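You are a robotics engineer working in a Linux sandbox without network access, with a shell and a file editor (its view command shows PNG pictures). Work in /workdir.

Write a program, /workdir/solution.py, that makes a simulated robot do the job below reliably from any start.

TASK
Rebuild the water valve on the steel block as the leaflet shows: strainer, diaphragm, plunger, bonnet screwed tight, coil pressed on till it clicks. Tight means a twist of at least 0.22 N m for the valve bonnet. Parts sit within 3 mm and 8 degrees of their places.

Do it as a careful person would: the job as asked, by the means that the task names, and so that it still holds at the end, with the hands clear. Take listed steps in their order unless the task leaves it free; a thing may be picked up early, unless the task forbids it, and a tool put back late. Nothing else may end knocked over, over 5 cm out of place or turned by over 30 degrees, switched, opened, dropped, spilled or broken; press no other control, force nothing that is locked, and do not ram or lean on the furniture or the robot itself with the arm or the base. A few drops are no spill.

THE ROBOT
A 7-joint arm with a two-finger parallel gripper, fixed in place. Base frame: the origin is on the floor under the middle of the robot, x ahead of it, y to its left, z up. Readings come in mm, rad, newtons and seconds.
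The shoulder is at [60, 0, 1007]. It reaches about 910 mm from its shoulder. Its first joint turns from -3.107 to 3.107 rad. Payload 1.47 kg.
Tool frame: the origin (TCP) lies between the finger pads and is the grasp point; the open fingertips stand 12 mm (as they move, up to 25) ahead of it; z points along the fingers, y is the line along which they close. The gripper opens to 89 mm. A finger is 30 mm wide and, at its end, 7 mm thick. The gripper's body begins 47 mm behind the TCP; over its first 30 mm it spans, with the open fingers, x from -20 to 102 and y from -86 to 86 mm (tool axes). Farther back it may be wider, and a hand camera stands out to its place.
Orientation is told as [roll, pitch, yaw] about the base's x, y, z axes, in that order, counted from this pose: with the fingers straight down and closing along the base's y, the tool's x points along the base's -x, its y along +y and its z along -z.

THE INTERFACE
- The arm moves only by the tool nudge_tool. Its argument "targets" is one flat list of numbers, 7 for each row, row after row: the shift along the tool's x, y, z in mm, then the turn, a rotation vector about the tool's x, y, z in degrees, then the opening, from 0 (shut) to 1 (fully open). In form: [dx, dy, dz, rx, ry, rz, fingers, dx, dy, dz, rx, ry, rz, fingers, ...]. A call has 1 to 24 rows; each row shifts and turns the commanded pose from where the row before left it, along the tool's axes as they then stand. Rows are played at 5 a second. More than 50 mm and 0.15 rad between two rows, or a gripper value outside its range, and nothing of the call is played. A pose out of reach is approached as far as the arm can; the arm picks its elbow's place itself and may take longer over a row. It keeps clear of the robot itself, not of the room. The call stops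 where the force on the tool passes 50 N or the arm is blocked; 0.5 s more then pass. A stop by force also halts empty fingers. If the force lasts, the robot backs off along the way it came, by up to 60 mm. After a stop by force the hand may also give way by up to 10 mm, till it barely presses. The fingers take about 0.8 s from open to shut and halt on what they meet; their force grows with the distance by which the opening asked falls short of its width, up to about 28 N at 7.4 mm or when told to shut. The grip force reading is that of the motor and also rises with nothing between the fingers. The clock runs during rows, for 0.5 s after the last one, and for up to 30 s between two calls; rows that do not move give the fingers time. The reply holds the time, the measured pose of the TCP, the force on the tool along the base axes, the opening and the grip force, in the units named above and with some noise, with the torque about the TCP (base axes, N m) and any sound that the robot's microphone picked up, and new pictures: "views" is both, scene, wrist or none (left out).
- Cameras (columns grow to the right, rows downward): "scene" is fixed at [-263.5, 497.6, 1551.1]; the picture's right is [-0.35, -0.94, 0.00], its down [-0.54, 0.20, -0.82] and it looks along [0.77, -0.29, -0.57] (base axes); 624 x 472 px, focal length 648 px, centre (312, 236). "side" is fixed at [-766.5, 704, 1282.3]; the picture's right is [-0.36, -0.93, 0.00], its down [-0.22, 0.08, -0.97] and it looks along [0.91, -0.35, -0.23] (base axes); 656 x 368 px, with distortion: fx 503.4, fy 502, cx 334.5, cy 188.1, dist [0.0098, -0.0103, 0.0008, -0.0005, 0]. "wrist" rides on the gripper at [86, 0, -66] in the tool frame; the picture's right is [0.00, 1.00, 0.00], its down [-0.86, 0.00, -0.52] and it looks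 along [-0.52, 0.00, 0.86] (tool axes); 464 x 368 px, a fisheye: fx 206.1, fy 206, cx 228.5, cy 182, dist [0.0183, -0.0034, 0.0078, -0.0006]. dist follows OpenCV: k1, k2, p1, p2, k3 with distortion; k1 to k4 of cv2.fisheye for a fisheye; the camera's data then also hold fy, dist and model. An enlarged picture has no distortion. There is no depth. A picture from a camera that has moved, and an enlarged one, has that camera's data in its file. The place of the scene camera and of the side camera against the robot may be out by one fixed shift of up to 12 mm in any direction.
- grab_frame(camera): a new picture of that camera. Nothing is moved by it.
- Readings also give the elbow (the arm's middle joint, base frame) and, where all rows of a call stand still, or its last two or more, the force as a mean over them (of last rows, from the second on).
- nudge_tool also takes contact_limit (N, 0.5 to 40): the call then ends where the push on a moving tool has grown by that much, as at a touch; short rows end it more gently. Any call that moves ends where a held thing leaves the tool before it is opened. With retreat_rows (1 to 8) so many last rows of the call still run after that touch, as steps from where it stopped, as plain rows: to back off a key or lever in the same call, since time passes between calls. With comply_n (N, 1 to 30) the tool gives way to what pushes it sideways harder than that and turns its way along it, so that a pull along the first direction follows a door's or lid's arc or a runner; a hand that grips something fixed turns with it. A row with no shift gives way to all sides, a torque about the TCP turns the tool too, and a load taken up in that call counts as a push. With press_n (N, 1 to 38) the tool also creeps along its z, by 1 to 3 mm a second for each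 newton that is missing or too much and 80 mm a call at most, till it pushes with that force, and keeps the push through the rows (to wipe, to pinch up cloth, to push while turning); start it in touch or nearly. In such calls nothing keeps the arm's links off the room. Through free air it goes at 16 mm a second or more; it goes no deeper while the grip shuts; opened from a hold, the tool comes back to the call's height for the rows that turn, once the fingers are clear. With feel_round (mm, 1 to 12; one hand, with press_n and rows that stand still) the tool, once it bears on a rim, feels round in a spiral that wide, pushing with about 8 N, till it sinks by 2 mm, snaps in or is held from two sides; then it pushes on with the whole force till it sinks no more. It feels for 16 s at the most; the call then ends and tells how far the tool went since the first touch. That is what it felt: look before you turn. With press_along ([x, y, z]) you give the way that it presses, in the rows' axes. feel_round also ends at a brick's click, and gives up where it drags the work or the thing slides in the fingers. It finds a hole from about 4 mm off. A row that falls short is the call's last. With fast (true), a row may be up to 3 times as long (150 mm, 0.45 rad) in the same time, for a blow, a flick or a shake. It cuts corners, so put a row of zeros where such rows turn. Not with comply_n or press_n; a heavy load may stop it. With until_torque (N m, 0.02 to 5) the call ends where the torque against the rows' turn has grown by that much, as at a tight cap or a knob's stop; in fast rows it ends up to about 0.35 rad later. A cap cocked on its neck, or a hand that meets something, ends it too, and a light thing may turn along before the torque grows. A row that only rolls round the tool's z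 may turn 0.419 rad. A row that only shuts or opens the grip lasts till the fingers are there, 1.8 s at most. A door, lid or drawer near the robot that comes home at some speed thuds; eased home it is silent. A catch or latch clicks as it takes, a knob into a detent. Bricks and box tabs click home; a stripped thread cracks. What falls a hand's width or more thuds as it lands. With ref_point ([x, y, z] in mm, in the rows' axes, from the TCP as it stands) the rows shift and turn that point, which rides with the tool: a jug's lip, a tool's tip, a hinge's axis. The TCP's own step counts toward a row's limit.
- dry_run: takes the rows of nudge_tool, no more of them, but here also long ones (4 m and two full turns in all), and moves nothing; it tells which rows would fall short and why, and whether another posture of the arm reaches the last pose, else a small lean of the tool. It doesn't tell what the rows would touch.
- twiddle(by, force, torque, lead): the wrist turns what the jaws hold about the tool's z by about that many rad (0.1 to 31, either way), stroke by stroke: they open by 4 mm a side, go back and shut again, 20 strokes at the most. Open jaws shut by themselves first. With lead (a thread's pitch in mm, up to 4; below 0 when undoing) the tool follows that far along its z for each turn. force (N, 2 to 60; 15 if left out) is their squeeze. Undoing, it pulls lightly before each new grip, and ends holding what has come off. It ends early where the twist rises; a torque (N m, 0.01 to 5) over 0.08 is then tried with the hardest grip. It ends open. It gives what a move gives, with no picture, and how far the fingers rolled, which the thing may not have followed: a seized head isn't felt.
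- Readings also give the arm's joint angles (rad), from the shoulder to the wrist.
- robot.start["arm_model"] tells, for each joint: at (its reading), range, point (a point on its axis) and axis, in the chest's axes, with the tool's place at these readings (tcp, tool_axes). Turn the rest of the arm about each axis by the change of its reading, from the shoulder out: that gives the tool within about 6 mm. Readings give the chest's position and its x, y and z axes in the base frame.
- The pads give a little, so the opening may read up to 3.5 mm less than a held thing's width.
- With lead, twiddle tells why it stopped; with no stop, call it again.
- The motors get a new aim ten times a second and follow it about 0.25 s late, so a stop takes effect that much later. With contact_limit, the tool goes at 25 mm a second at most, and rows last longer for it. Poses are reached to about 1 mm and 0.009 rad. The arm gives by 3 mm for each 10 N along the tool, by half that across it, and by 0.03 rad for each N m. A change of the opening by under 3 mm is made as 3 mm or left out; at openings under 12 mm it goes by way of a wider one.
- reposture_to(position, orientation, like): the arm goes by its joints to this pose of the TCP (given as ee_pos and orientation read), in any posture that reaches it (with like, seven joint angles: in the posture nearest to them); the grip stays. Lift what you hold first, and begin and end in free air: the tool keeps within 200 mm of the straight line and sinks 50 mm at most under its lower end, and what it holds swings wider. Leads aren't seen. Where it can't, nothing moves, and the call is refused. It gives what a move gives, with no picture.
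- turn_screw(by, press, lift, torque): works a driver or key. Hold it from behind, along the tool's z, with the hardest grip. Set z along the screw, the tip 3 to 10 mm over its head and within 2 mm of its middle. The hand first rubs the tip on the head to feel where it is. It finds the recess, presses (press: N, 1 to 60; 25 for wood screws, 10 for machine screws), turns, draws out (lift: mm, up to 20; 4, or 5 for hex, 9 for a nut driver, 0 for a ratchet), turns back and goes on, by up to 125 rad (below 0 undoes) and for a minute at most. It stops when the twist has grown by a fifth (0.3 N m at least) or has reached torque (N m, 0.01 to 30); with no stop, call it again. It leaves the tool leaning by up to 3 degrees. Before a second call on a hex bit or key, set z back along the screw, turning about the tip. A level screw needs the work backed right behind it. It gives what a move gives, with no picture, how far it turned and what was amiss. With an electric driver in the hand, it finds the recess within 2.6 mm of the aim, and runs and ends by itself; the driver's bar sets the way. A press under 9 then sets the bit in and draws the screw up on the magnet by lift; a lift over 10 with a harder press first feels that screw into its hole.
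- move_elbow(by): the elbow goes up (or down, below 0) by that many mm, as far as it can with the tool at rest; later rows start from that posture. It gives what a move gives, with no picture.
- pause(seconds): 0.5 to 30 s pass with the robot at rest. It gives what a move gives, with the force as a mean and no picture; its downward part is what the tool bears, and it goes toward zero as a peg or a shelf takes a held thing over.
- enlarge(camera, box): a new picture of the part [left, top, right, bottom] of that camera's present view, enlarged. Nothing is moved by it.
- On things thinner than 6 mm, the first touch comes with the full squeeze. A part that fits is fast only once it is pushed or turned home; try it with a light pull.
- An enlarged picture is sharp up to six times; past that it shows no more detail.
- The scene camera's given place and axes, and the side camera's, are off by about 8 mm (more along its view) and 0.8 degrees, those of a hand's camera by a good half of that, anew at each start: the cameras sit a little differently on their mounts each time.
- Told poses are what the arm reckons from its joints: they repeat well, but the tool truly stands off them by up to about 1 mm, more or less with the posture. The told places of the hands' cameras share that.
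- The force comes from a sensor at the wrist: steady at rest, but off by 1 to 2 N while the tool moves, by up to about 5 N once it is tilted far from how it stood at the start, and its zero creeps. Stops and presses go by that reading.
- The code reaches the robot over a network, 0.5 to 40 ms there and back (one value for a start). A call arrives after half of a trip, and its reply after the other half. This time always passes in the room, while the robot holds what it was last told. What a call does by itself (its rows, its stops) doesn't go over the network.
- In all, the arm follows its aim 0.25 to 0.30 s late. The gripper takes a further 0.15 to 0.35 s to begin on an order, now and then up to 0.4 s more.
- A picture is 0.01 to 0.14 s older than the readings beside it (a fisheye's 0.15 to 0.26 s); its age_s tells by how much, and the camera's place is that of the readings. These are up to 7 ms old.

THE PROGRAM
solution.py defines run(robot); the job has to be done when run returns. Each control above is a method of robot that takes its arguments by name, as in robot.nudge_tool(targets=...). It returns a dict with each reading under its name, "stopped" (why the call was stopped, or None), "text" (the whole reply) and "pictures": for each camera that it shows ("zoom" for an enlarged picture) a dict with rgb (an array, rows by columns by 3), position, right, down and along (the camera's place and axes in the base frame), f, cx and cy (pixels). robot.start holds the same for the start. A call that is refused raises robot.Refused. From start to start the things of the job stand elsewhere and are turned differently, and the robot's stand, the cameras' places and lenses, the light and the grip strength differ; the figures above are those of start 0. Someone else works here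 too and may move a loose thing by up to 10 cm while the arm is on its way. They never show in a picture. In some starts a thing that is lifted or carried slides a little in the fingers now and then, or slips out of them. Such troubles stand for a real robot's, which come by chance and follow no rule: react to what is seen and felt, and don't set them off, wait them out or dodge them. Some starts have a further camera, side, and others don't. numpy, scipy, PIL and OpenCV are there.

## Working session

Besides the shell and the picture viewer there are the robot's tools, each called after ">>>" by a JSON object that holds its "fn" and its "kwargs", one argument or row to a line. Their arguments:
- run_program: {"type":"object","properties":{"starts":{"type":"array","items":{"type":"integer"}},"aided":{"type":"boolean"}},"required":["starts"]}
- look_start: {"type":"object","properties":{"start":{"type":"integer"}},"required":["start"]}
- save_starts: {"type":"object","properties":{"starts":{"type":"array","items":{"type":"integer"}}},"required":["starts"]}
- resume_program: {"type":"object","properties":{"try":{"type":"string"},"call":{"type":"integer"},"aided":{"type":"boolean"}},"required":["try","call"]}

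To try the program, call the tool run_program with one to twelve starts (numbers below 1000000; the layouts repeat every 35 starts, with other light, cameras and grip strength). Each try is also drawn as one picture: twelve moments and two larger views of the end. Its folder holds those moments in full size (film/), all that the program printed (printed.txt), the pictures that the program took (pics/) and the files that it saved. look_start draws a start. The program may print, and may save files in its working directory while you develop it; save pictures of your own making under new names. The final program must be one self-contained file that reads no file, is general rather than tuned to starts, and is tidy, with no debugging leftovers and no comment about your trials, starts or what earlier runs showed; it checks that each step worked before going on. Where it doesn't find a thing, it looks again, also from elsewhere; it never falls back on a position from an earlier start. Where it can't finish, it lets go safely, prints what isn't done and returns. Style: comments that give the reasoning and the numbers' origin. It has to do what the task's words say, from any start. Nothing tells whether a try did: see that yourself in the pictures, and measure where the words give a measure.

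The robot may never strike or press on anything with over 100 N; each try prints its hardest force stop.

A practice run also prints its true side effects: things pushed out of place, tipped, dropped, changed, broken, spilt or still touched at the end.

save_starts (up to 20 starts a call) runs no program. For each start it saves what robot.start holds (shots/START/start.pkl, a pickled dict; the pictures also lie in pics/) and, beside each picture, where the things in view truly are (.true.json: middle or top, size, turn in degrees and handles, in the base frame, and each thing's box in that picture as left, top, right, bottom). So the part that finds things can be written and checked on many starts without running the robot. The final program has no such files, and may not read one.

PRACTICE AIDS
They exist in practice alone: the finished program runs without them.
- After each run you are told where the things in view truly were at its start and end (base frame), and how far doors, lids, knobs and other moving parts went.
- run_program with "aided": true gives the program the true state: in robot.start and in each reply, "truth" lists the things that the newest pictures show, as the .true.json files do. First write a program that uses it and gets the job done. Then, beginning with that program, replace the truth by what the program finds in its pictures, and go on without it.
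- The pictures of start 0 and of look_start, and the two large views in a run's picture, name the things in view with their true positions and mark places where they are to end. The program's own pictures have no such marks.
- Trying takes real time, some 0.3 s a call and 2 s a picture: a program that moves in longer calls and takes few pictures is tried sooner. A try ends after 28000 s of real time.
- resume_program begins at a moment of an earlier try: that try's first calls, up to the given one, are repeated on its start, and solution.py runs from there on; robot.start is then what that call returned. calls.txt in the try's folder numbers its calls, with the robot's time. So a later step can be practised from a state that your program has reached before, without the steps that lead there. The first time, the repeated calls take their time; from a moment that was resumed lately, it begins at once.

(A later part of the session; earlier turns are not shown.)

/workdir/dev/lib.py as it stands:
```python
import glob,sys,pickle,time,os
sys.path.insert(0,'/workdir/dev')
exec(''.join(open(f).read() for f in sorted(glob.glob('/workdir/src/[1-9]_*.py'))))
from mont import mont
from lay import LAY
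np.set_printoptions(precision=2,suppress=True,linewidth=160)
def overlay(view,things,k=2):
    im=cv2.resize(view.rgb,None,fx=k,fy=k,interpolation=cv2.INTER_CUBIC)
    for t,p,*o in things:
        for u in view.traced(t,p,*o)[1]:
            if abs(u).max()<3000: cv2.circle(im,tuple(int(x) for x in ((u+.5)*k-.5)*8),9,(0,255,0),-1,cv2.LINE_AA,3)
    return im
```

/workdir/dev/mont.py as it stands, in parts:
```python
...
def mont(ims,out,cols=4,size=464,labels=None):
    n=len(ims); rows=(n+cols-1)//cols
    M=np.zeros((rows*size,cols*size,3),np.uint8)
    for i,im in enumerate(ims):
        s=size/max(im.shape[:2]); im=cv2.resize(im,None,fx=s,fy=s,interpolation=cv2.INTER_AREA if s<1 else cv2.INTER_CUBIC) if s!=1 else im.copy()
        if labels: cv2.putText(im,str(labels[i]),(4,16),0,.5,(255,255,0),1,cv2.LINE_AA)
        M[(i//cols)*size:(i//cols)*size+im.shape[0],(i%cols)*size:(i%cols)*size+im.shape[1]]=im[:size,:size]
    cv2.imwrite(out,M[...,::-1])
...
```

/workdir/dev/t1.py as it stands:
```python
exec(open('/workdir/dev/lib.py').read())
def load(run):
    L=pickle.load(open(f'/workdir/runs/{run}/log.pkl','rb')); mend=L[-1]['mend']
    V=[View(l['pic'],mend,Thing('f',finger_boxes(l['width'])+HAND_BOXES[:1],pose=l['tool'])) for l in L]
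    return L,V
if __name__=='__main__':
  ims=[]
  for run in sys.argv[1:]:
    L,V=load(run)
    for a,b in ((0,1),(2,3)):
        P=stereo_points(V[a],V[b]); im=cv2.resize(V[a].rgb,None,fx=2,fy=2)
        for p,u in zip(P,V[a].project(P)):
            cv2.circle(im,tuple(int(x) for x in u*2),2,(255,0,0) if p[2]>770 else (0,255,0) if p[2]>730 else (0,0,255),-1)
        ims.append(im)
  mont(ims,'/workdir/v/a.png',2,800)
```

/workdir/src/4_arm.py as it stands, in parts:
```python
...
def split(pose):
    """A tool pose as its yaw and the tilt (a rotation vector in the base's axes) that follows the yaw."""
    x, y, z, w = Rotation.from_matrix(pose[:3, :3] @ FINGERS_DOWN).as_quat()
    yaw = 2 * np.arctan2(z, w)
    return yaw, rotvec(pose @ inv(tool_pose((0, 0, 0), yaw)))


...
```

```bash
cd /workdir/runs; grep -n "coil" 024_start13/dbg.txt | cut -c1-200 | head -30; cat ../dev/show.py; cat ../dev/t9.py
```

```text
6:  [46s pic 13 cpu 0.3] measure coil 0.85 err [ 0.41  0.23 -0.64] y177.4/178.0 t0.4/0
7:  [46s pic 13 cpu 0.7] hunt coil err [ 0.41  0.23 -0.64] y177.4/178.0 t0.4/0
106:  [393s pic 84 cpu 0.1] survey coil 
107:  [403s pic 85 cpu 0.3] measure coil 0.78 err [1.75 0.94 0.12] y-152.2/178.0 t0.3/0
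108:fit the coil: the coil has moved
110:  [410s pic 86 cpu 0.1] survey coil 
111:  [418s pic 87 cpu 0.3] measure coil 0.91 err [ 0.21  0.63 -0.01] y177.4/178.0 t0.1/0
112:fit the coil: the coil has moved
114:  [425s pic 88 cpu 0.1] survey coil 
115:  [433s pic 89 cpu 0.3] measure coil 0.81 err [1.78 1.04 0.16] y-152.7/178.0 t0.2/0
116:fit the coil: the coil has moved
118:  [441s pic 90 cpu 0.1] survey coil 
119:  [449s pic 91 cpu 0.4] measure coil 0.87 err [0.   0.28 0.07] y177.1/178.0 t0.0/0
120:fit the coil: the coil has moved
122:  [456s pic 92 cpu 0.1] survey coil 
123:  [464s pic 93 cpu 0.4] measure coil 0.78 err [1.85 1.03 0.24] y-150.5/178.0 t0.2/0
124:fit the coil: the coil has moved
126:  [472s pic 94 cpu 0.1] survey coil 
127:  [480s pic 95 cpu 0.4] measure coil 0.89 err [ 0.36  0.45 -0.01] y177.8/178.0 t0.1/0
128:fit the coil: the coil has moved
130:  [487s pic 96 cpu 0.1] survey coil 
131:  [495s pic 97 cpu 0.3] measure coil 0.81 err [2.16 1.05 0.27] y-149.3/178.0 t0.2/0
132:fit the coil: the coil has moved
134:Stopped: 7 attempts to fit the coil failed. Not done: fit the coil, press the coil home, check the result, take the hand away.
from t1 import *
# show.py run i j ... : pictures with their best fit drawn
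L,V=load(sys.argv[1]); ims=[];lab=[]
P={p.name:p for p in valve_parts()}; P['valve body']=valve_body()
idx=[]
for a in sys.argv[2:]:
    idx+=list(range(int(a.split('-')[0]),int(a.split('-')[-1])+1))
for i in idx:
    l=L[i]; v=V[i]; F=l['fits'] or (L[i+2]['fits'] if i+2<len(L) and len(L[i+2]['fits'])==3 else [])
    th=[]
    if F:
        f=max(F,key=lambda f:f['share']); oth=[]
        for n,p in f['others']:
            if n in P: o=__import__('copy').copy(P[n]); o.pose=p; oth.append(o)
        t=P[f['name']]; t.squeeze=l['width']/16 if f['name']=='diaphragm' and l['width']<15 else 1
        th=[(t,f['pose'],oth)]
    ims.append(overlay(v,th)); lab.append(f"{i} "+(f"{f['name']} {f['share']:.2f}" if F else ''))
n=len(ims); c=2 if n<=4 else 3 if n<=6 else 4 if n<=12 else 6
mont(ims,'/workdir/v/a.png',c,1800//c if c>2 else 700,lab)
from t1 import *
import copy
P={p.name:p for p in valve_parts()}; P['valve body']=valve_body()
ims=[];lab=[]
for a in sys.argv[1:]:
    run,ii=a.split(':'); L,V=load(run)
    for i in map(int,ii.split(',')):
        l=L[i]; f=l['fits'][0]; oth=[]
        for n,p in f['others']:
            if n in P: o=copy.copy(P[n]); o.pose=p; oth.append(o)
        t=P[f['name']]; t.squeeze=l['width']/16 if f['name']=='diaphragm' and l['width']<15 else 1
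        ims.append(overlay(V[i],[(t,f['pose'],oth)])); lab.append(f"{run} {i} {f['share']:.2f}")
mont(ims,'/workdir/v/a.png',3,620,lab)
```

```bash
cd /workdir/dev; cat t1.py; python3 show.py 024_start13 84 86 88 90 && echo ok; cat ../runs/024_start4/calls.txt | sed -n 28,48p | cut -c1-260
```

```text
exec(open('/workdir/dev/lib.py').read())
def load(run):
    L=pickle.load(open(f'/workdir/runs/{run}/log.pkl','rb')); mend=L[-1]['mend']
    V=[View(l['pic'],mend,Thing('f',finger_boxes(l['width'])+HAND_BOXES[:1],pose=l['tool'])) for l in L]
    return L,V
if __name__=='__main__':
  ims=[]
  for run in sys.argv[1:]:
    L,V=load(run)
    for a,b in ((0,1),(2,3)):
        P=stereo_points(V[a],V[b]); im=cv2.resize(V[a].rgb,None,fx=2,fy=2)
        for p,u in zip(P,V[a].project(P)):
            cv2.circle(im,tuple(int(x) for x in u*2),2,(255,0,0) if p[2]>770 else (0,255,0) if p[2]>730 else (0,0,255),-1)
        ims.append(im)
  mont(ims,'/workdir/v/a.png',2,800)
ok
28 49.8 s nudge_tool
29 49.8 s enlarge
30 52.4 s nudge_tool
31 52.4 s enlarge
32 52.7 s enlarge
33 53.2 s enlarge
34 53.7 s enlarge
35 54.5 s enlarge
36 55.0 s enlarge
37 55.1 s enlarge
38 56.1 s nudge_tool
39 59.3 s nudge_tool
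40 60.4 s nudge_tool
41 61.5 s nudge_tool
42 63.1 s nudge_tool
43 63.1 s enlarge
44 64.4 s nudge_tool
45 67.4 s nudge_tool
46 69.1 s nudge_tool
47 69.1 s enlarge
48 69.2 s enlarge
```

View /workdir/v/a.png

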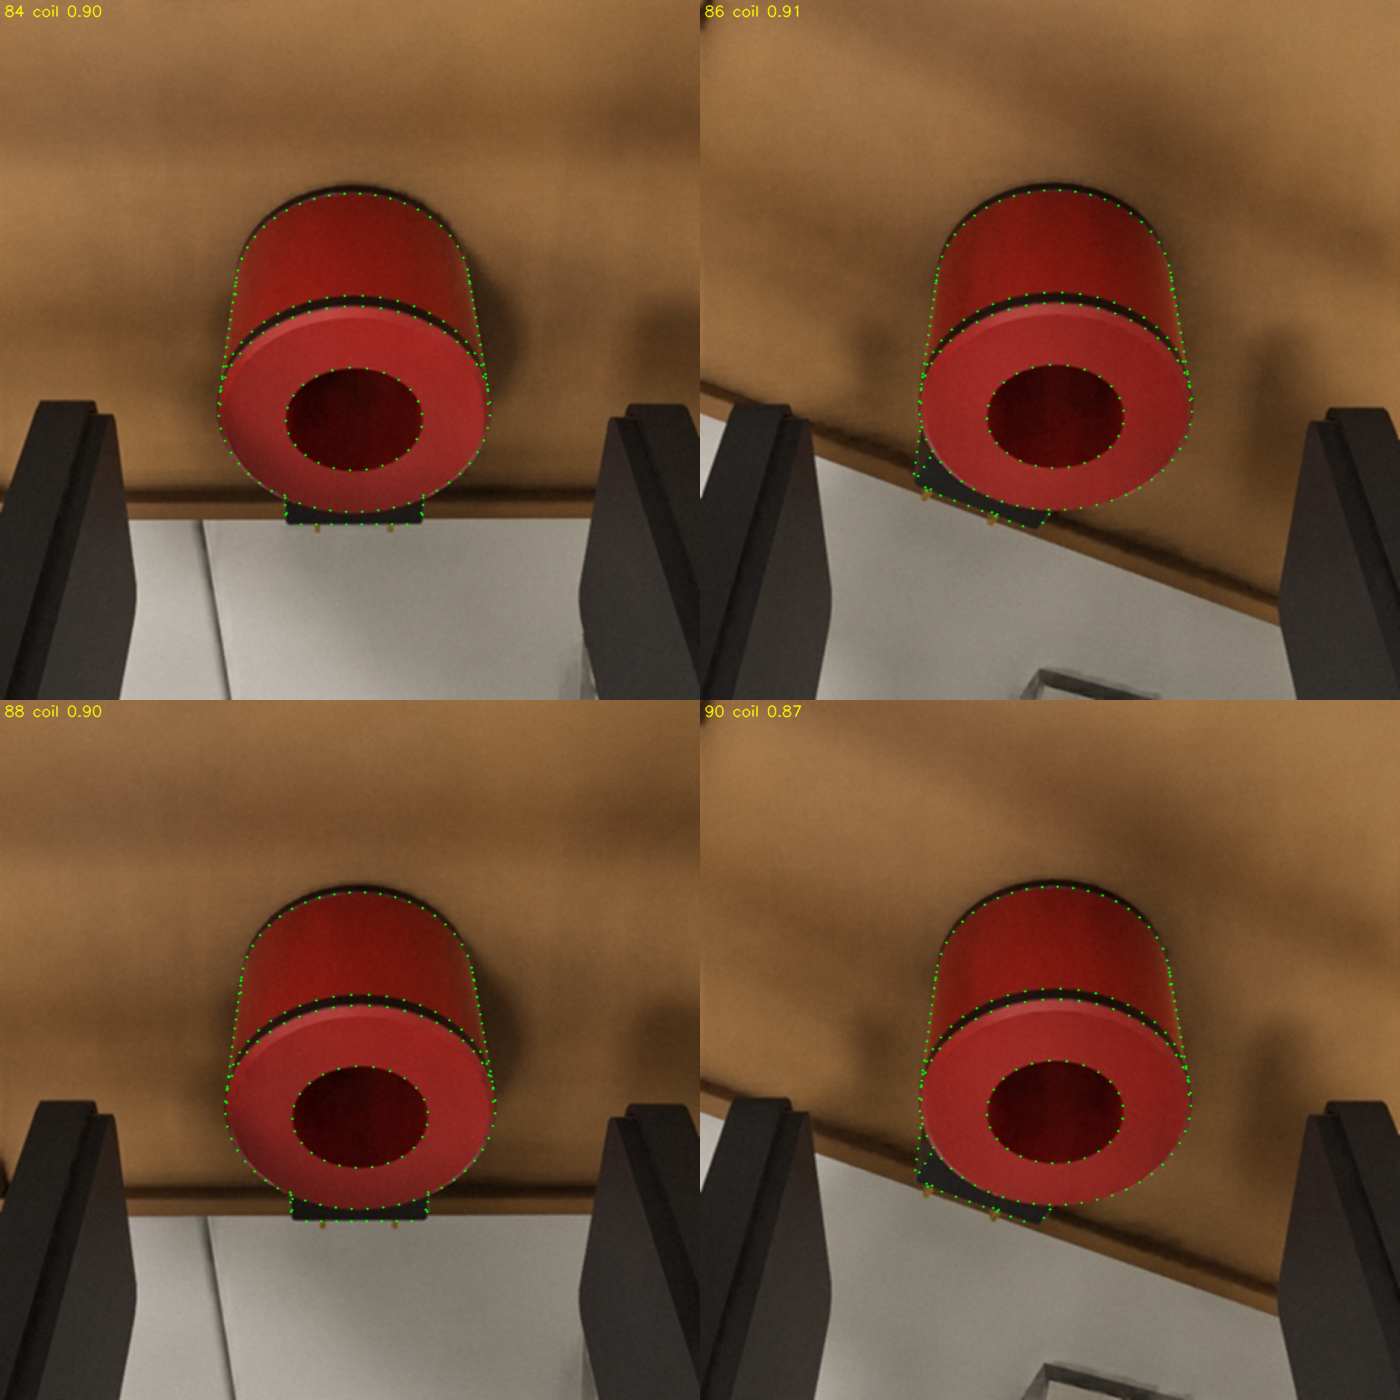

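```bash
cd /workdir/dev; python3 show.py 024_start4 11 19 32 35 36 38 && echo ok
```

```text
ok
```

View /workdir/v/a.png

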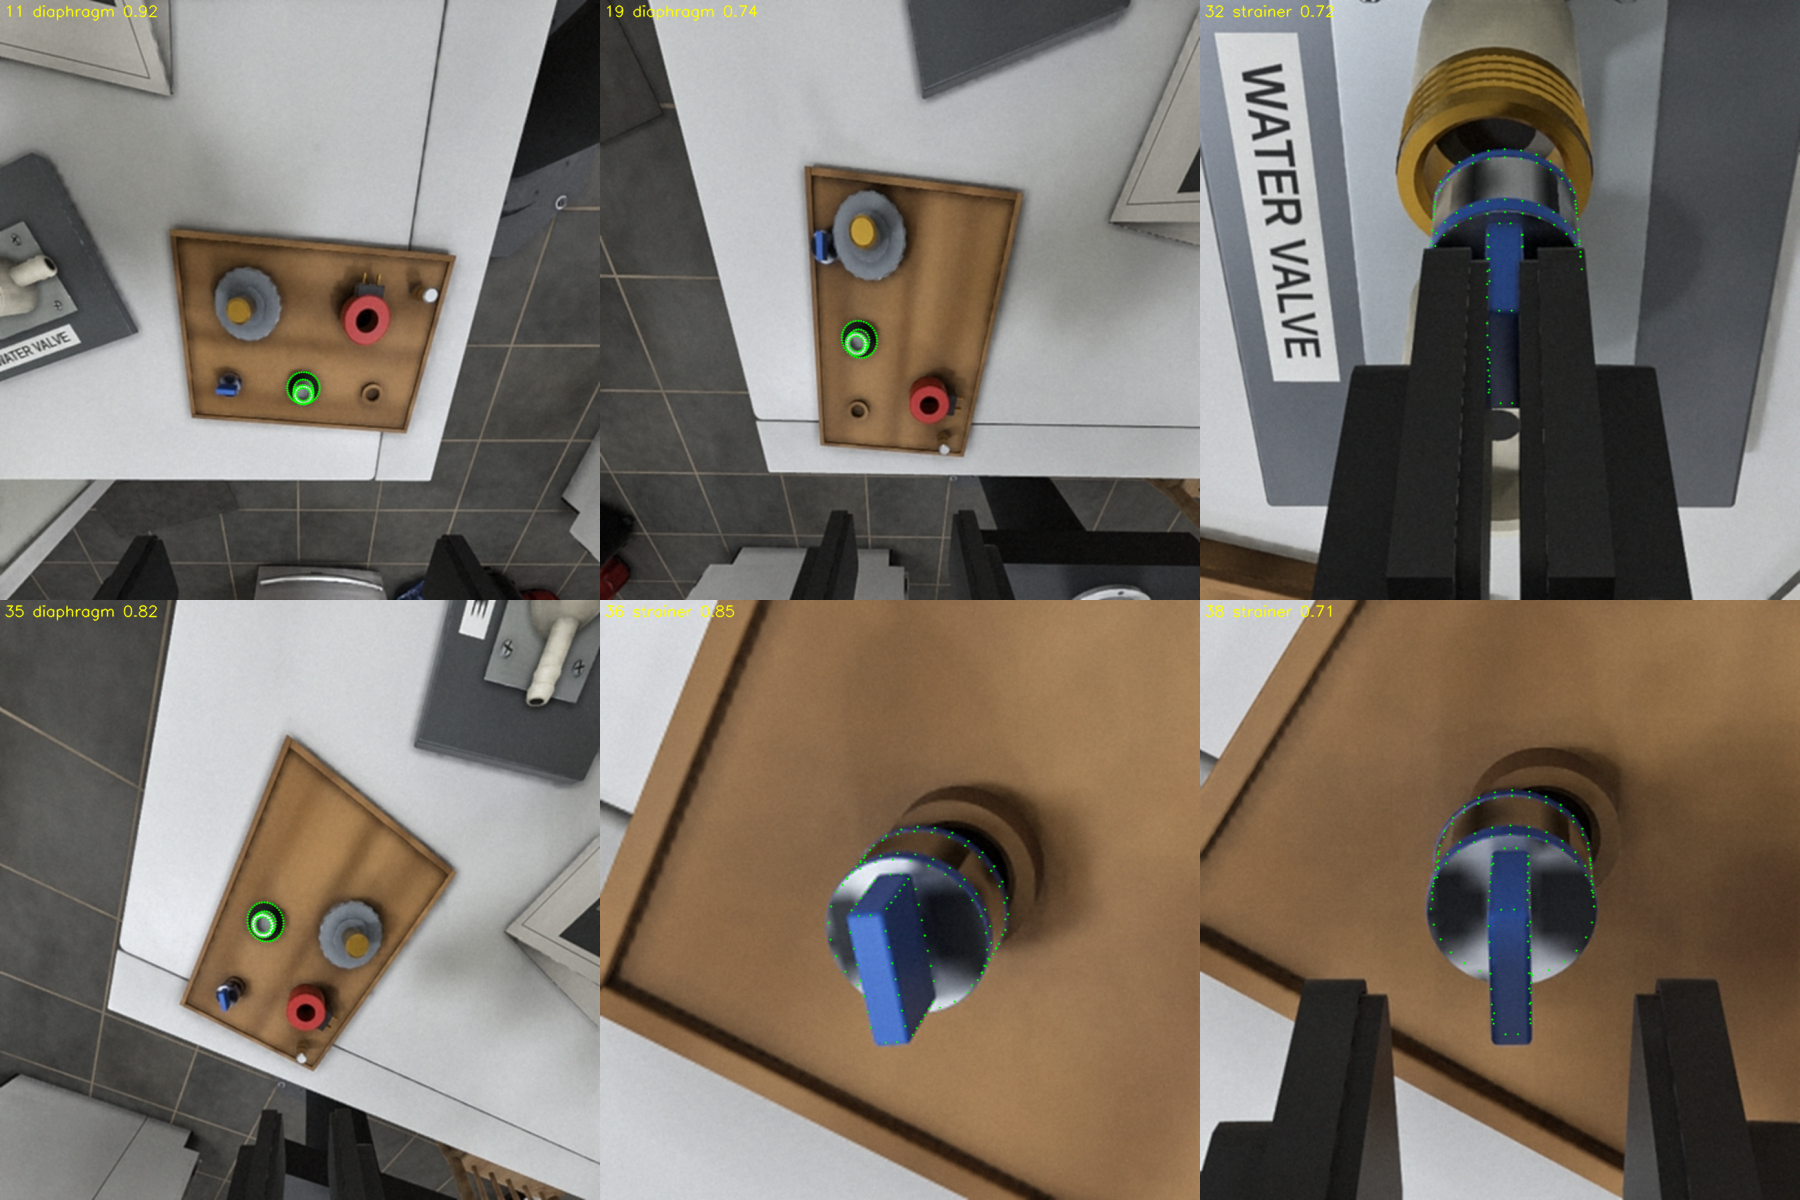

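```bash
cd /workdir/runs; for s in 1 3 9 10 11 12 13; do echo == $s; grep -E "see_in_hand|left the|^fit|^find|HEARD|seated|take " 024_start$s/dbg.txt | sed -E 's/ cpu [0-9.]+//; s/seat \[[^]]*\]//; s/ +/ /g' | cut -c1-170 | grep -v "seated.*True" ; done | head -150
```

```text
== 1
 [69] nudge_tool stopped: stopped in row 5: the held thing left the tool; the commanded pose is F=[0.1, -0.3, -0.3] T=[0.04, 0.02, -0.01]
fit the strainer: the move was stopped (stopped in row 5: the held thing left the tool; the commanded pose is now the measured one)
 [92s pic 23] take strainer w3.9 tilt 0 q7 -2.63
 [92s pic 24] see_in_hand [0.7, 0.68] w3.9 in_hand [ 5.5 -0.66 40.58] sl0.0 err [-0.77 -1.3 0.04] y170.7/170.0 t0.3/0 TH[ 4.96 0.67 27.32]
 [99s pic 25] see_in_hand [0.65, 0.66] w3.9 in_hand [ 4.82 0.06 40.4 ] sl-0.4 err [ 0.01 -0.77 0.4 ] y17.9/18.0 t0.4/0 TH[ 4.96 -0.67 27.5 ]
 [131s pic 33] take diaphragm w8.7 tilt 0 q7 -2.26
 [131s pic 34] see_in_hand [0.46, 0.55] w8.7 in_hand [ 4.28 -0.27 37.55] sl-0.1 err [-0.96 -0.23 0.36] y-23.9/-25.0 t0.4/3 TH[ 3.48 0.23 27.91]
 [138s pic 35] see_in_hand [0.45, 0.68] w8.5 in_hand [ 3.75 -0.53 37.39] sl-0.2 err [-0.14 -1.38 0.41] y-21.6/-22.0 t0.5/1 TH[ 4.1 0.78 27.78]
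 [165s pic 43] take plunger w9.9 tilt 0 q7 -1.40
 [165s pic 44] see_in_hand [0.8, 0.82] w9.9 in_hand [ 5.36 -0.65 37.4 ] sl0.5 err [-0.88 -1.33 0.39] y-0.1/-61.0 t0.7/0 TH[ 6.65 0.45 23.79]
 [170s pic 45] see_in_hand [0.82, 0.8] w9.9 in_hand [ 5.52 -0.6 37.46] sl0.6 err [-0.56 -1.35 0.18] y-1.7/-63.0 t0.4/1 TH[ 6.92 0.14 23.66]
 [202s pic 52] take bonnet w45.3 tilt 0 q7 -0.99
 [202s pic 53] see_in_hand [0.63, 0.62] w45.3 in_hand [ 0.17 -0.25 31.05] sl0.0 err [-0.73 -0.75 0.45] y1.8/171.0 t0.3/0 TH[ 1.19 -0.08 3.5 ]
 [207s pic 54] see_in_hand [0.49, 0.49] w45.3 in_hand [ 0.06 -0.33 31.02] sl-0.0 err [-0.18 -0.91 0.88] y-2.0/167.0 t0.4/0 TH[ 0.9 -0.81 3.9 ]
 [517s pic 97] take coil w32.0 tilt 0 q7 2.00
 [517s pic 98] see_in_hand [0.83, 0.83] w32.0 in_hand [-0.42 0.21 32.71] sl0.7 err [ 0.49 -0.37 0.06] y170.3/171.0 t0.4/0 TH[ 2.46 0.69 18.81]
 [522s pic 99] see_in_hand [0.83, 0.83] w32.0 in_hand [-0.73 0.02 32.81] sl0.6 err [-0.32 0.11 0.29] y-162.5/-162.0 t0.2/0 TH[ 2.61 -0.33 19.13]
 [554] HEARD snap
== 3
 [75s pic 21] take strainer w17.6 tilt 10 q7 -0.77
 [75s pic 22] see_in_hand [0.8, 0.83] w17.6 in_hand [-16.86 -0.7 23.06] sl79.9 err [ 0.34 -0.99 -0.06] y-179.1/1.0 t89.8/90 TH[-2.8 -1.02 20.49]
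 [130s pic 33] take strainer w3.8 tilt 0 q7 2.25
 [130s pic 34] see_in_hand [0.8, 0.78] w3.8 in_hand [ 5.33 -0.24 41.44] sl-0.6 err [ 0.7 -1.57 -0.86] y70.9/-109.0 t1.1/0 TH[ 3.94 0.69 27.28]
 [136s pic 35] see_in_hand [0.77, 0.68] w3.8 in_hand [ 5.34 0.15 41.53] sl-0.7 err [ 0.85 -1.35 0.14] y136.9/-43.0 t0.4/1 TH[ 3.64 -0.5 28.39]
 [167s pic 43] take diaphragm w9.0 tilt 0 q7 -0.64
 [167s pic 44] see_in_hand [0.66, 0.66] w9.0 in_hand [ 3.91 -0.76 38.11] sl-0.3 err [-0.02 -0.56 -0.5 ] y-102.6/-26.0 t0.4/0 TH[ 4.41 -0.92 27.62]
 [173s pic 45] see_in_hand [0.59, 0.66] w9.0 in_hand [ 3.68 -0.85 38.04] sl-0.4 err [-0.18 -1.57 -0.12] y-102.7/-26.0 t0.5/0 TH[ 5.19 -1.1 27.92]
 [203s pic 53] take plunger w9.9 tilt 0 q7 2.29
 [203s pic 54] see_in_hand [0.83, 0.81] w9.9 in_hand [ 4.78 -0.06 37.68] sl0.4 err [ 0.34 -0.62 -0.79] y2.3/79.0 t0.5/0 TH[ 4.3 0.25 22.89]
 [209s pic 55] see_in_hand [0.7, 0.74] w9.9 in_hand [ 4.56 -0.39 37.8 ] sl0.5 err [ 0.98 -0.79 -0.26] y-2.5/74.0 t0.2/1 TH[ 4.12 0.62 23.52]
 [239s pic 63] take bonnet w14.7 tilt 25 q7 0.58
 [239s pic 64] see_in_hand [0.63, 0.65] w14.7 in_hand [-40.42 0.15 32.17] sl64.9 err [ 0.18 -0.63 -0.12] y62.5/-116.0 t89.8/90 TH[-15.5 -0.41 20.39]
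 [278s pic 67] take bonnet w45.4 tilt 0 q7 2.65
 [278s pic 68] see_in_hand [0.62, 0.62] w45.4 in_hand [ 0.37 -0.14 31.73] sl-0.2 err [ 0.34 -1.46 -0.53] y-2.8/-144.0 t0.5/0 TH[-0.82 0.6 3.2 ]
 [284s pic 69] see_in_hand [0.54, 0.54] w45.4 in_hand [ 0.31 -0.29 31.61] sl-0.2 err [ 0.2 -1.88 -0.11] y-2.7/-144.0 t0.2/0 TH[-1.3 0.57 3.5 ]
 [299s pic 74] seated bonnet False [0.46, 0.47, 0.47] [-0.14 0.7 2.87] y1.0 t0.4 err [-0.65 -2.65 2.68] y138.3/-143.0 t0.4/0
fit the bonnet: the bonnet does not sit right
 [504] nudge_tool stopped: stopped in row 5: the held thing left the tool; the commanded pose is F=[0.1, -0.2, 2.2] T=[0.05, 0.04, 0.01]
fit the coil: the move was stopped (stopped in row 5: the held thing left the tool; the commanded pose is now the measured one)
 [537s pic 108] take coil w31.7 tilt 9 q7 -0.73
 [537s pic 109] see_in_hand [0.43, 0.76] w31.7 in_hand [-0.83 -0.59 32.81] sl-2.5 err [-0.46 -1.18 -0.28] y-26.5/-26.0 t6.8/7 TH[ 2.54 0.73 18.23]
 [547s pic 110] see_in_hand [0.7, 0.7] w31.7 in_hand [-0.52 -0.15 32.75] sl-2.1 err [ 0.24 -0.85 -0.52] y138.0/138.0 t0.2/0 TH[ 1.08 1.39 18.17]
 [551s pic 112] see_in_hand [0.66, 0.68] w31.7 in_hand [-0.22 -0.22 32.77] sl-2.2 err [ 0.79 -1.4 -0.33] y136.8/137.0 t0.4/1 TH[ 1.06 2.07 18.38]
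 [581] HEARD snap
== 9
 [62s pic 18] take strainer w4.1 tilt 0 q7 -2.78
 [62s pic 19] see_in_hand [0.89, 0.86] w4.1 in_hand [ 5.18 0.81 40.83] sl-0.4 err [-0.18 0.49 0.08] y14.6/14.0 t0.6/1 TH[ 5.04 0.33 27.61]
 [67s pic 20] see_in_hand [0.55, 0.49] w4.1 in_hand [ 5.62 0.41 40.98] sl-0.3 err [-0.73 0.4 -0.74] y35.9/36.0 t0.5/1 TH[ 5.19 -0.38 26.94]
 [94s pic 28] take diaphragm w8.8 tilt 0 q7 -1.73
 [94s pic 29] see_in_hand [0.63, 0.65] w8.8 in_hand [ 4.93 0.3 38.15] sl-0.4 err [-0.38 1.18 -0.15] y-56.7/-40.0 t0.5/0 TH[ 3.66 -0.03 28. ]
 [100s pic 30] see_in_hand [0.58, 0.53] w8.8 in_hand [ 5.25 0.52 38.23] sl-0.4 err [0.11 1.26 0.14] y-63.7/-47.0 t0.1/0 TH[ 4.09 -0.14 28.37]
 [129s pic 38] take plunger w10.0 tilt 0 q7 0.28
 [129s pic 39] see_in_hand [0.76, 0.8] w10.0 in_hand [ 4.56 -0.57 37.39] sl0.7 err [-0.82 0.39 0.11] y0.0/-39.0 t0.6/0 TH[ 5.55 -0.17 23.51]
 [134s pic 40] see_in_hand [0.74, 0.74] w10.0 in_hand [ 4.67 -0.63 37.47] sl0.7 err [-0.5 0.47 -0.4 ] y-3.8/-43.0 t0.1/1 TH[ 5.38 -0.21 23.08]
 [166s pic 47] take bonnet w46.1 tilt 0 q7 -0.89
 [166s pic 48] see_in_hand [0.68, 0.68] w46.1 in_hand [-0.15 -0.21 31.48] sl-0.3 err [-0.51 0.84 -0.08] y-3.4/-39.0 t0.2/0 TH[-1.02 0.49 3.4 ]
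 [172s pic 49] see_in_hand [0.64, 0.62] w46.1 in_hand [-0.34 -0.07 31.73] sl0.1 err [ 0.03 1.1 -0.43] y-4.1/-40.0 t0.5/0 TH[-1.38 0.19 3.31]
 [410s pic 84] take coil w32.0 tilt 0 q7 -0.62
 [410s pic 85] see_in_hand [0.88, 0.88] w32.0 in_hand [-0.74 -0.23 33.72] sl0.7 err [-0.57 0.83 -0.05] y-39.2/-39.0 t0.6/0 TH[ 2.15 0.76 19.71]
 [417s pic 86] see_in_hand [0.84, 0.84] w32.0 in_hand [-1.52 -0.21 33.91] sl0.6 err [-0.76 0.92 0.28] y-143.9/-144.0 t0.1/0 TH[ 2.81 -0.26 20.23]
 [451] HEARD snap
== 10
 [76s pic 19] take strainer w3.9 tilt 9 q7 2.72
 [76s pic 20] see_in_hand [0.76, 0.74] w3.9 in_hand [ 6.84 0.09 42.81] sl-9.4 err [-0.1 1.55 -0.16] y57.7/-122.0 t0.7/1 TH[ 5.9 -0.93 29.34]
 [82s pic 21] see_in_hand [0.79, 0.8] w3.9 in_hand [ 6.7 0.16 42.74] sl-9.5 err [ 0.1 0.81 -0.16] y93.8/-86.0 t0.1/1 TH[ 5.27 0.19 29.33]
 [113s pic 29] take diaphragm w8.3 tilt 0 q7 0.42
 [113s pic 30] see_in_hand [0.55, 0.7] w8.3 in_hand [ 3.52 -0.33 37.18] sl-0.1 err [-0.53 0.17 -0.58] y-162.0/-17.0 t0.1/0 TH[ 3.95 -0.05 26.6 ]
 [119s pic 31] see_in_hand [0.63, 0.71] w8.3 in_hand [ 3.96 -0.22 37.17] sl-0.2 err [-0.73 0.9 -0.16] y-165.4/-21.0 t0.7/0 TH[ 4.4 0.85 27.01]
 [147s pic 40] take plunger w9.9 tilt 0 q7 2.68
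 [147s pic 41] see_in_hand [0.77, 0.82] w9.9 in_hand [ 4.71 0.46 38.5 ] sl0.2 err [-0.06 1.89 -0.3 ] y-0.0/-61.0 t0.2/0 TH[ 6.38 -0.54 24.2 ]
 [153s pic 42] see_in_hand [0.71, 0.71] w9.9 in_hand [ 4.9 0.63 38.61] sl0.3 err [-0.13 1.41 -0.39] y-5.9/-67.0 t0.3/1 TH[ 6.05 -0.32 24.23]
 [182s pic 49] take bonnet w45.2 tilt 0 q7 1.76
 [182s pic 50] see_in_hand [0.64, 0.61] w45.2 in_hand [-0.08 0.22 30.85] sl0.2 err [-0.28 1.03 0.05] y3.8/175.0 t0.2/0 TH[1.07 0.19 2.91]
 [187s pic 51] see_in_hand [0.62, 0.64] w45.2 in_hand [-0.26 0.61 31.04] sl0.4 err [-0.25 1.11 -0.14] y-5.7/166.0 t0.2/0 TH[1.05 0.42 2.9 ]
 [498s pic 98] take coil w32.0 tilt 0 q7 -1.96
 [498s pic 99] see_in_hand [0.91, 0.9] w32.0 in_hand [-1.02 0.39 33.41] sl0.3 err [-0.04 0.27 -0.42] y57.3/57.0 t0.2/0 TH[ 1.87 0.2 19. ]
 [506s pic 100] see_in_hand [0.84, 0.83] w32.0 in_hand [-2.01 -0.14 33.13] sl0.4 err [-1.27 0.17 -0.45] y-88.6/-89.0 t0.4/0 TH[ 2.36 0.13 18.71]
 [534] HEARD snap
== 11
find the valve and the parts: the views of the valve do not agree
 [109s pic 30] take strainer w4.1 tilt 0 q7 -2.55
 [109s pic 31] see_in_hand [0.77, 0.65] w4.1 in_hand [ 4.62 -0.26 41.54] sl-0.1 err [ 0.62 0.09 -0.23] y-0.3/180.0 t0.7/0 TH[ 5.22 -0.18 28.02]
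 [119] nudge_tool stopped: stopped in row 13: the held thing left the tool; the commanded pose is F=[0.2, 0.1, -0.2] T=[-0.01, 0.03, 0.0]
fit the strainer: the move was stopped (stopped in row 13: the held thing left the tool; the commanded pose is now the measured one)
 [129s pic 35] seated strainer False [0.88, 0.89, 0.81] [-0.3 0.18 0.42] y25.9 t0.7 err [-0.05 0.09 0.52] y111.4/-68.0 t0.7/0
 [141s pic 36] take strainer w4.1 tilt 0 q7 1.38
 [141s pic 37] see_in_hand [0.57, 0.59] w4.1 in_hand [ 4.64 0.19 41.12] sl-0.9 err [ 0.14 -0.79 -0.33] y111.8/-68.0 t0.8/0 TH[ 3.64 -0.02 27.49]
 [145s pic 38] see_in_hand [0.54, 0.51] w4.1 in_hand [ 4.78 0.13 41.16] sl-0.9 err [ 0.21 -0.17 0.05] y85.7/-94.0 t0.4/1 TH[ 4.41 0.27 27.91]
 [174s pic 46] take diaphragm w9.2 tilt 0 q7 -0.64
 [174s pic 47] see_in_hand [0.6, 0.57] w9.2 in_hand [ 3.83 0.45 38.2 ] sl0.1 err [ 0.7 -0.1 -0.1] y-117.6/-136.0 t0.3/2 TH[ 3.61 -0.24 28.1 ]
 [175] nudge_tool stopped: stopped in row 4: the held thing left the tool; the commanded pose is F=[0.4, 0.1, -0.5] T=[-0.01, 0.07, -0.02]
fit the diaphragm: the move was stopped (stopped in row 4: the held thing left the tool; the commanded pose is now the measured one)
 [194s pic 51] take diaphragm w8.9 tilt 0 q7 -0.61
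 [194s pic 52] see_in_hand [0.66, 0.75] w8.9 in_hand [ 3.96 0.59 38.95] sl-0.2 err [ 0.13 -0.67 -0.14] y-120.0/-125.0 t0.2/1 TH[ 4.45 0.09 28.8 ]
 [200s pic 53] see_in_hand [0.71, 0.65] w8.9 in_hand [ 4.41 0.7 39.1 ] sl-0.1 err [0.57 0.49 0.59] y-114.6/-119.0 t0.4/1 TH[ 3.72 0.32 29.69]
 [228s pic 61] take plunger w10.0 tilt 0 q7 1.50
 [228s pic 62] see_in_hand [0.62, 0.62] w10.0 in_hand [ 4.9 -0.51 37.51] sl0.6 err [ 0.6 0.6 -0.52] y-0.0/26.0 t0.8/0 TH[ 5.27 0.37 22.99]
 [233s pic 63] see_in_hand [0.62, 0.52] w10.0 in_hand [ 5.11 -0.37 37.53] sl0.5 err [ 0.3 0.02 -0.48] y5.4/32.0 t0.1/1 TH[ 5.07 -0.06 23.05]
 [262s pic 70] take bonnet w45.9 tilt 0 q7 -0.76
 [262s pic 71] see_in_hand [0.75, 0.75] w45.9 in_hand [ 0.02 0.64 31.09] sl-0.3 err [ 0.29 -0.7 -0.89] y1.4/180.0 t0.3/0 TH[0.36 0.03 2.2 ]
 [267s pic 72] see_in_hand [0.79, 0.78] w45.5 in_hand [ 0.13 0.48 31.69] sl-0.3 err [ 0.43 -0.44 -0.89] y5.5/178.0 t0.1/0 TH[ 0.2 -0.09 2.8 ]
 [470s pic 101] take coil w31.1 tilt 0 q7 -0.61
 [470s pic 102] see_in_hand [0.76, 0.76] w31.1 in_hand [-0.24 0.58 33.47] sl0.6 err [ 0.46 -1.03 -0.78] y-14.5/-16.0 t0.4/0 TH[ 3.33 -1.37 18.72]
 [472] nudge_tool stopped: stopped in row 4: the held thing left the tool; the commanded pose is F=[0.6, 0.0, -0.3] T=[0.0, 0.08, 0.0]
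fit the coil: the move was stopped (stopped in row 4: the held thing left the tool; the commanded pose is now the measured one)
 [492s pic 105] take coil w31.1 tilt 6 q7 -0.63
 [492s pic 106] see_in_hand [0.8, 0.77] w31.1 in_hand [ 0.03 0.6 32.83] sl0.7 err [ 0.89 -0.31 -0.47] y-5.9/-7.0 t6.2/6 TH[ 2.86 -1.33 18.4 ]
 [499s pic 107] see_in_hand [0.67, 0.81] w31.1 in_hand [-0.04 0.27 33. ] sl0.7 err [ 0.23 -0.06 -0.5 ] y84.7/84.0 t0.1/0 TH[ 3.2 -0.77 18.54]
 [528] HEARD snap
== 12
find the valve and the parts: the valve is not where it was
 [103s pic 27] take strainer w3.9 tilt 0 q7 -2.48
 [103s pic 28] see_in_hand [0.69, 0.7] w3.9 in_hand [ 4.57 0.23 40.68] sl-0.3 err [ 0.72 0.66 -1.18] y0.7/-179.0 t0.6/0 TH[ 5.23 -0.55 26.19]
 [104] nudge_tool stopped: stopped in row 4: the held thing left the tool; the commanded pose is F=[-0.2, -0.2, 0.0] T=[0.04, -0.02, 0.0]
fit the strainer: the move was stopped (stopped in row 4: the held thing left the tool; the commanded pose is now the measured one)
 [128s pic 32] take strainer w3.9 tilt 0 q7 0.55
 [128s pic 33] see_in_hand [0.78, 0.84] w3.9 in_hand [ 4.53 0.67 41.19] sl-0.3 err [ 0.48 0.07 -1.29] y-179.4/-179.0 t0.4/1 TH[ 3.99 0.63 26.6 ]
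 [134s pic 34] see_in_hand [0.81, 0.27] w3.9 in_hand [ 5.19 1.05 41.45] sl-0.1 err [0.82 0.52 0.42] y-103.9/-104.0 t0.5/0 TH[ 4.46 0.45 28.58]
 [163s pic 43] take diaphragm w8.3 tilt 0 q7 1.40
 [163s pic 44] see_in_hand [0.63, 0.64] w8.3 in_hand [ 3.85 0.27 38.33] sl-0.5 err [ 0.22 -0.7 -0.62] y139.8/-115.0 t0.6/1 TH[ 3.15 -0.13 27.71]
 [170s pic 45] see_in_hand [0.63, 0.59] w8.3 in_hand [ 3.63 0.31 38.31] sl-0.3 err [ 0.49 -0.18 -0.73] y135.8/-119.0 t0.1/0 TH[ 3.1 0.53 27.58]
 [199s pic 53] take plunger w9.9 tilt 0 q7 -1.15
 [199s pic 54] see_in_hand [0.8, 0.78] w9.9 in_hand [ 5.29 0.57 38.78] sl0.6 err [ 1.44 -0.22 -1. ] y0.1/-52.0 t0.7/0 TH[ 5.9 -0.83 23.79]
 [205s pic 55] see_in_hand [0.84, 0.84] w9.9 in_hand [ 5.25 0.88 38.69] sl0.4 err [ 0.69 -0.19 -0.42] y-4.2/-56.0 t0.3/1 TH[ 5.62 0.21 24.27]
 [236s pic 63] take bonnet w46.0 tilt 0 q7 1.45
 [236s pic 64] see_in_hand [0.69, 0.68] w46.0 in_hand [ 0.05 0.22 32.18] sl-0.2 err [-0.13 -0.06 -0.88] y-1.7/-180.0 t0.3/0 TH[-0.05 0.08 3.3 ]
 [238] nudge_tool stopped: stopped in row 5: the held thing left the tool; the commanded pose is F=[-0.4, -0.1, 0.1] T=[0.02, -0.05, 0.0]
 [238] HEARD thud
fit the bonnet: the move was stopped (stopped in row 5: the held thing left the tool; the commanded pose is now the measured one)
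fit the bonnet: the move was stopped (stopped in row 4: the force on the tool passed its limit at 50 N (the readings are from after the stop); the commanded pose is now t
 [263s pic 68] take bonnet w46.0 tilt 0 q7 1.43
 [263s pic 69] see_in_hand [0.65, 0.66] w46.0 in_hand [-0.46 0.04 31.62] sl-0.3 err [ 0.03 0.22 -1.12] y-1.1/156.0 t0.3/0 TH[-0.47 0.18 2.5 ]
 [268s pic 70] see_in_hand [0.59, 0.58] w46.0 in_hand [-0.34 0.01 31.23] sl-0.3 err [ 0.03 0.46 -0.92] y-4.2/153.0 t0.4/0 TH[-0.13 0.28 2.3 ]
 [516s pic 105] take coil w32.0 tilt 0 q7 2.27
 [516s pic 106] see_in_hand [0.83, 0.83] w32.0 in_hand [-1.04 -0.16 33.83] sl0.6 err [ 0.39 1.1 -1.15] y-179.4/180.0 t0.3/0 TH[ 3.2 0.35 18.72]
 [522s pic 107] see_in_hand [0.75, 0.6] w31.7 in_hand [-0.48 0.33 33.96] sl1.1 err [ 0.53 0.28 -0.79] y-109.1/-110.0 t0.8/1 TH[ 2.36 1. 19.24]
 [554] HEARD snap
== 13
 [69s pic 23] take strainer w17.9 tilt 10 q7 -0.64
 [69s pic 24] see_in_hand [0.65, 0.73] w17.9 in_hand [-17.34 -0.1 22.62] sl79.9 err [-0.11 0. 0.37] y-162.8/-164.0 t89.9/90 TH[-4.22 0. 20.65]
 [108s pic 28] take strainer w4.0 tilt 0 q7 2.22
 [108s pic 29] see_in_hand [0.8, 0.8] w4.0 in_hand [ 4.98 -0.25 41.3 ] sl-0.9 err [ 0.57 0.06 -0.72] y104.9/105.0 t0.7/0 TH[ 4.69 0.27 27.28]
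 [114s pic 30] see_in_hand [0.56, 0.57] w4.0 in_hand [ 4.75 -0.12 41.37] sl-0.8 err [ 0.21 -0.44 -0.63] y116.9/117.0 t0.5/1 TH[ 4.06 -0.1 27.44]
 [142s pic 38] take diaphragm w8.8 tilt 0 q7 0.55
 [142s pic 39] see_in_hand [0.45, 0.48] w8.8 in_hand [ 5.31 -0.47 37.71] sl-0.1 err [ 0.95 0.77 -0.61] y-159.8/177.0 t0.5/0 TH[ 4.14 0.01 27.1 ]
 [149s pic 40] see_in_hand [0.6, 0.49] w8.8 in_hand [ 4.45 -0.17 37.54] sl0.2 err [ 0.27 0.25 -0.25] y-163.4/174.0 t0.4/1 TH[ 4.15 0.03 27.29]
 [180s pic 49] take plunger w9.9 tilt 0 q7 2.46
 [180s pic 50] see_in_hand [0.78, 0.71] w9.9 in_hand [ 4.52 0.17 38.51] sl0.6 err [ 0.2 1.06 -0.51] y-0.0/51.0 t0.6/0 TH[ 5.76 0.26 24. ]
 [186s pic 51] see_in_hand [0.68, 0.7] w9.9 in_hand [ 4.87 0.1 38.4 ] sl0.5 err [ 0.44 -0.07 -0.55] y-2.9/48.0 t0.0/1 TH[ 5.04 0.57 23.85]
```

```bash
cd /workdir/runs; grep -n -A14 "236s pic 64" 024_start12/dbg.txt | cut -c1-260; sed -n 1,12p 024_start12/dbg.txt | cut -c1-200; sed -n 1,12p 024_start11/dbg.txt | cut -c1-200; grep -E "^(1[3-5][0-9]) " 024_start12/calls.txt | awk '$2>234 && $2<250'; grep -A12 "pic 108\|504\]" 024_start3/dbg.txt | cut -c1-200 | head -14
```

```text
76:  [236s pic 64 cpu 0.2] see_in_hand [0.69, 0.68] w46.0 in_hand [ 0.05  0.22 32.18] sl-0.2 seat [  89.14 -145.23  -25.28] err [-0.13 -0.06 -0.88] y-1.7/-180.0 t0.3/0 TH[-0.05  0.08  3.3 ]
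77-      [238] nudge_tool stopped: stopped in row 5: the held thing left the tool; the commanded pose is  F=[-0.4, -0.1, 0.1] T=[0.02, -0.05, 0.0]
78-      [238] HEARD thud
79-fit the bonnet: the move was stopped (stopped in row 5: the held thing left the tool; the commanded pose is now the measured one)
80-      [240] nudge_tool stopped: stopped in row 4: the force on the tool passed its limit at 50 N (the  F=[-2.0, -1.1, 5.2] T=[0.01, -0.02, 0.0]
81-fit the bonnet: the move was stopped (stopped in row 4: the force on the tool passed its limit at 50 N (the readings are from after the stop); the commanded pose is now the measured one)
82-  [244s pic 65 cpu 0.0] recover 
83-  [246s pic 67 cpu 0.1] measure bonnet 0.68 err [ 0.7   0.37 -0.56] y3.0/156.0 t0.2/0
84-  [246s pic 67 cpu 0.7] hunt bonnet err [ 0.7   0.37 -0.56] y3.0/156.0 t0.2/0
85-  [246s pic 67 cpu 0.8] survey bonnet 
86-  [254s pic 68 cpu 0.1] measure bonnet 0.72 err [ 0.04 -0.45 -0.62] y-1.1/156.0 t0.2/0
87-  [263s pic 68 cpu 0.2] take bonnet w46.0 tilt 0 q7 1.43
88-  [263s pic 68 cpu 0.8] fetch bonnet 
89-  [263s pic 69 cpu 0.2] see_in_hand [0.65, 0.66] w46.0 in_hand [-0.46  0.04 31.62] sl-0.3 seat [  84.62 -140.96  -25.52] err [ 0.03  0.22 -1.12] y-1.1/156.0 t0.3/0 TH[-0.47  0.18  2.5 ]
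90-  [268s pic 70 cpu 0.2] see_in_hand [0.59, 0.58] w46.0 in_hand [-0.34  0.01 31.23] sl-0.3 seat [-0.81  0.23 42.68] err [ 0.03  0.46 -0.92] y-4.2/153.0 t0.4/0 TH[-0.13  0.28  2.3 ]
  [3s pic 0 cpu 0.1] locate_board [453.3  279.7  735.31] y179.6 t0.0TRUE [445.0, 280.0, 757.0] y180.0 t0
  [15s pic 4 cpu 0.0] map_obstacles [581.77 337.17 732.58] y-91.6 t36.7 w642 clutter 0 TRUE [728.0, 45.0, 883.0] y168.0 t0
  [26s pic 5 cpu 8.7] find_body [658.61 324.1  738.98] y-107.7 t0.0TRUE [657.0, 321.0, 778.0] y-105.0 t0
find the valve and the parts: the valve is not where it was
  [32s pic 6 cpu 0.0] recover 
  [44s pic 10 cpu 0.0] map_obstacles [725.58 126.45 732.75] y162.0 t60.0 w420 clutter 0 TRUE [728.0, 45.0, 883.0] y168.0 t0
  [58s pic 13 cpu 8.4] find_body [660.01 316.45 738.55] y-105.6 t0.0TRUE [657.0, 321.0, 778.0] y-105.0 t0
  [78s pic 19 cpu 1.0] calibrate [657.45 321.19 749.4 ] y-104.4 t0.0 mend [  0.73   2.7  -11.32] [ 0.2   0.51 -0.89]
  [78s pic 19 cpu 0.0] map_obstacles [725.77 133.84 749.4 ] y163.0 t59.7 w420 clutter 0 TRUE [728.0, 45.0, 883.0] y168.0 t0
  [81s pic 21 cpu 0.3] measure coil 0.74 err [ 1.05 -0.22 -0.28] y-177.6/-180.0 t0.3/0
  [81s pic 21 cpu 0.5] hunt coil err [ 1.05 -0.22 -0.28] y-177.6/-180.0 t0.3/0
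  [81s pic 22 cpu 0.1] measure diaphragm 0.80 err [ 0.15 -0.77 -0.54] y0.0/-115.0 t0.3/0
  [1s pic 0 cpu 0.1] locate_board [516.45 177.85 753.38] y179.6 t0.0
  [14s pic 4 cpu 0.0] map_obstacles [580.13 161.67 741.7 ] y-113.5 t40.1 w435 clutter 0 TRUE [750.0, -76.0, 883.0] y-178.0 t0
  [26s pic 5 cpu 9.7] find_body [677.6  241.5  743.32] y85.5 t0.0TRUE [674.0, 230.0, 778.0] y85.0 t0
find the valve and the parts: the views of the valve do not agree
  [48s pic 11 cpu 0.0] recover 
  [60s pic 15 cpu 0.0] map_obstacles [736.15  24.22 741.94] y-177.9 t58.0 w420 clutter 0 TRUE [750.0, -76.0, 883.0] y-178.0 t0
  [70s pic 16 cpu 8.2] find_body [676.12 239.67 747.58] y85.5 t0.0TRUE [674.0, 230.0, 778.0] y85.0 t0
  [92s pic 22 cpu 1.0] calibrate [673.86 230.1  749.81] y85.6 t0.0 mend [ 5.08 -0.88 -5.28] [ 0.71  0.16 -0.12]
  [92s pic 22 cpu 0.0] map_obstacles [736.52  33.77 749.81] y-175.8 t57.8 w420 clutter 0 TRUE [750.0, -76.0, 883.0] y-178.0 t0
  [95s pic 24 cpu 0.2] measure coil 0.84 err [ 0.25  0.04 -0.03] y-15.1/-15.0 t0.3/0
  [95s pic 24 cpu 0.5] hunt coil err [ 0.25  0.04 -0.03] y-15.1/-15.0 t0.3/0
  [95s pic 25 cpu 0.1] measure diaphragm 0.96 err [ 0.07  0.33 -0.19] y2.4/-135.0 t0.2/0
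      [504] nudge_tool stopped: stopped in row 5: the held thing left the tool; the commanded pose is  F=[0.1, -0.2, 2.2] T=[0.05, 0.04, 0.01]
fit the coil: the move was stopped (stopped in row 5: the held thing left the tool; the commanded pose is now the measured one)
  [508s pic 102 cpu 0.0] recover 
  [511s pic 104 cpu 0.4] measure coil 0.61 err [-1.61  0.27 -1.92] y-28.4/-26.0 t0.7/7
  [511s pic 105 cpu 0.6] measure coil 0.28 err [-2.39 -0.63  5.3 ] y-115.6/-26.0 t92.9/7
  [511s pic 106 cpu 0.6] measure coil 0.20 err [-20.23  -1.54   3.16] y-94.3/-26.0 t92.2/7
  [511s pic 107 cpu 0.4] measure coil 0.52 err [-1.72  0.16 -1.95] y155.4/-26.0 t177.1/7
  [511s pic 107 cpu 5.4] hunt coil err [-1.61  0.27 -1.92] y-28.4/-26.0 t0.7/7
  [511s pic 107 cpu 5.6] survey coil 
  [530s pic 108 cpu 0.4] measure coil 0.40 err [-0.28 -0.71 -1.9 ] y-26.3/-26.0 t1.5/7
  [537s pic 108 cpu 0.6] take coil w31.7 tilt 9 q7 -0.73
  [537s pic 108 cpu 0.9] fetch coil 
  [537s pic 109 cpu 0.2] see_in_hand [0.43, 0.76] w31.7 in_hand [-0.83 -0.59 32.81] sl-2.5 seat [182.93 223.6  -39.46] err [-0.46 -1.18 -0.28] y-26.5/-26.0 t6.8/7 TH[ 2.54  0.73 18.23]
  [547s pic 110 cpu 0.2] see_in_hand [0.7, 0.7] w31.7 in_hand [-0.52 -0.15 32.75] sl-2.1 seat [ 0.62  0.48 38.89] err [ 0.24 -0.85 -0.52] y138.0/138.0 t0.2/0 TH[ 1.08  1.39 18.17]
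```

```bash
cd /workdir/dev; cat > t13.py <<'P'
from t1 import *
ims=[];lab=[]
for a in sys.argv[1:]:
    run,ii=a.split(':'); L,V=load(run)
    for i in map(int,ii.split(',')):
        ims.append(cv2.resize(V[i].rgb,None,fx=1.5,fy=1.5,interpolation=cv2.INTER_CUBIC)); lab.append(f"{run} {i}")
mont(ims,'/workdir/v/a.png',3 if len(ims)>4 else 2,620,lab)
P
python3 t13.py 024_start3:102,103,107 024_start11:102,103,104 && echo ok; grep -A8 "472\]" ../runs/024_start11/dbg.txt | cut -c1-200
```

```text
ok
      [472] nudge_tool stopped: stopped in row 4: the held thing left the tool; the commanded pose is  F=[0.6, 0.0, -0.3] T=[0.0, 0.08, 0.0]
fit the coil: the move was stopped (stopped in row 4: the held thing left the tool; the commanded pose is now the measured one)
  [476s pic 102 cpu 0.0] recover 
  [477s pic 104 cpu 0.4] measure coil 0.90 err [ 0.34 -0.05 -1.08] y-5.9/-7.0 t5.4/6
  [477s pic 104 cpu 1.2] hunt coil err [ 0.34 -0.05 -1.08] y-5.9/-7.0 t5.4/6
  [477s pic 104 cpu 1.2] survey coil 
  [486s pic 105 cpu 0.4] measure coil 0.80 err [ 0.62 -0.23 -0.63] y-6.2/-7.0 t6.2/6
  [492s pic 105 cpu 0.4] take coil w31.1 tilt 6 q7 -0.63
  [492s pic 105 cpu 0.7] fetch coil 
```

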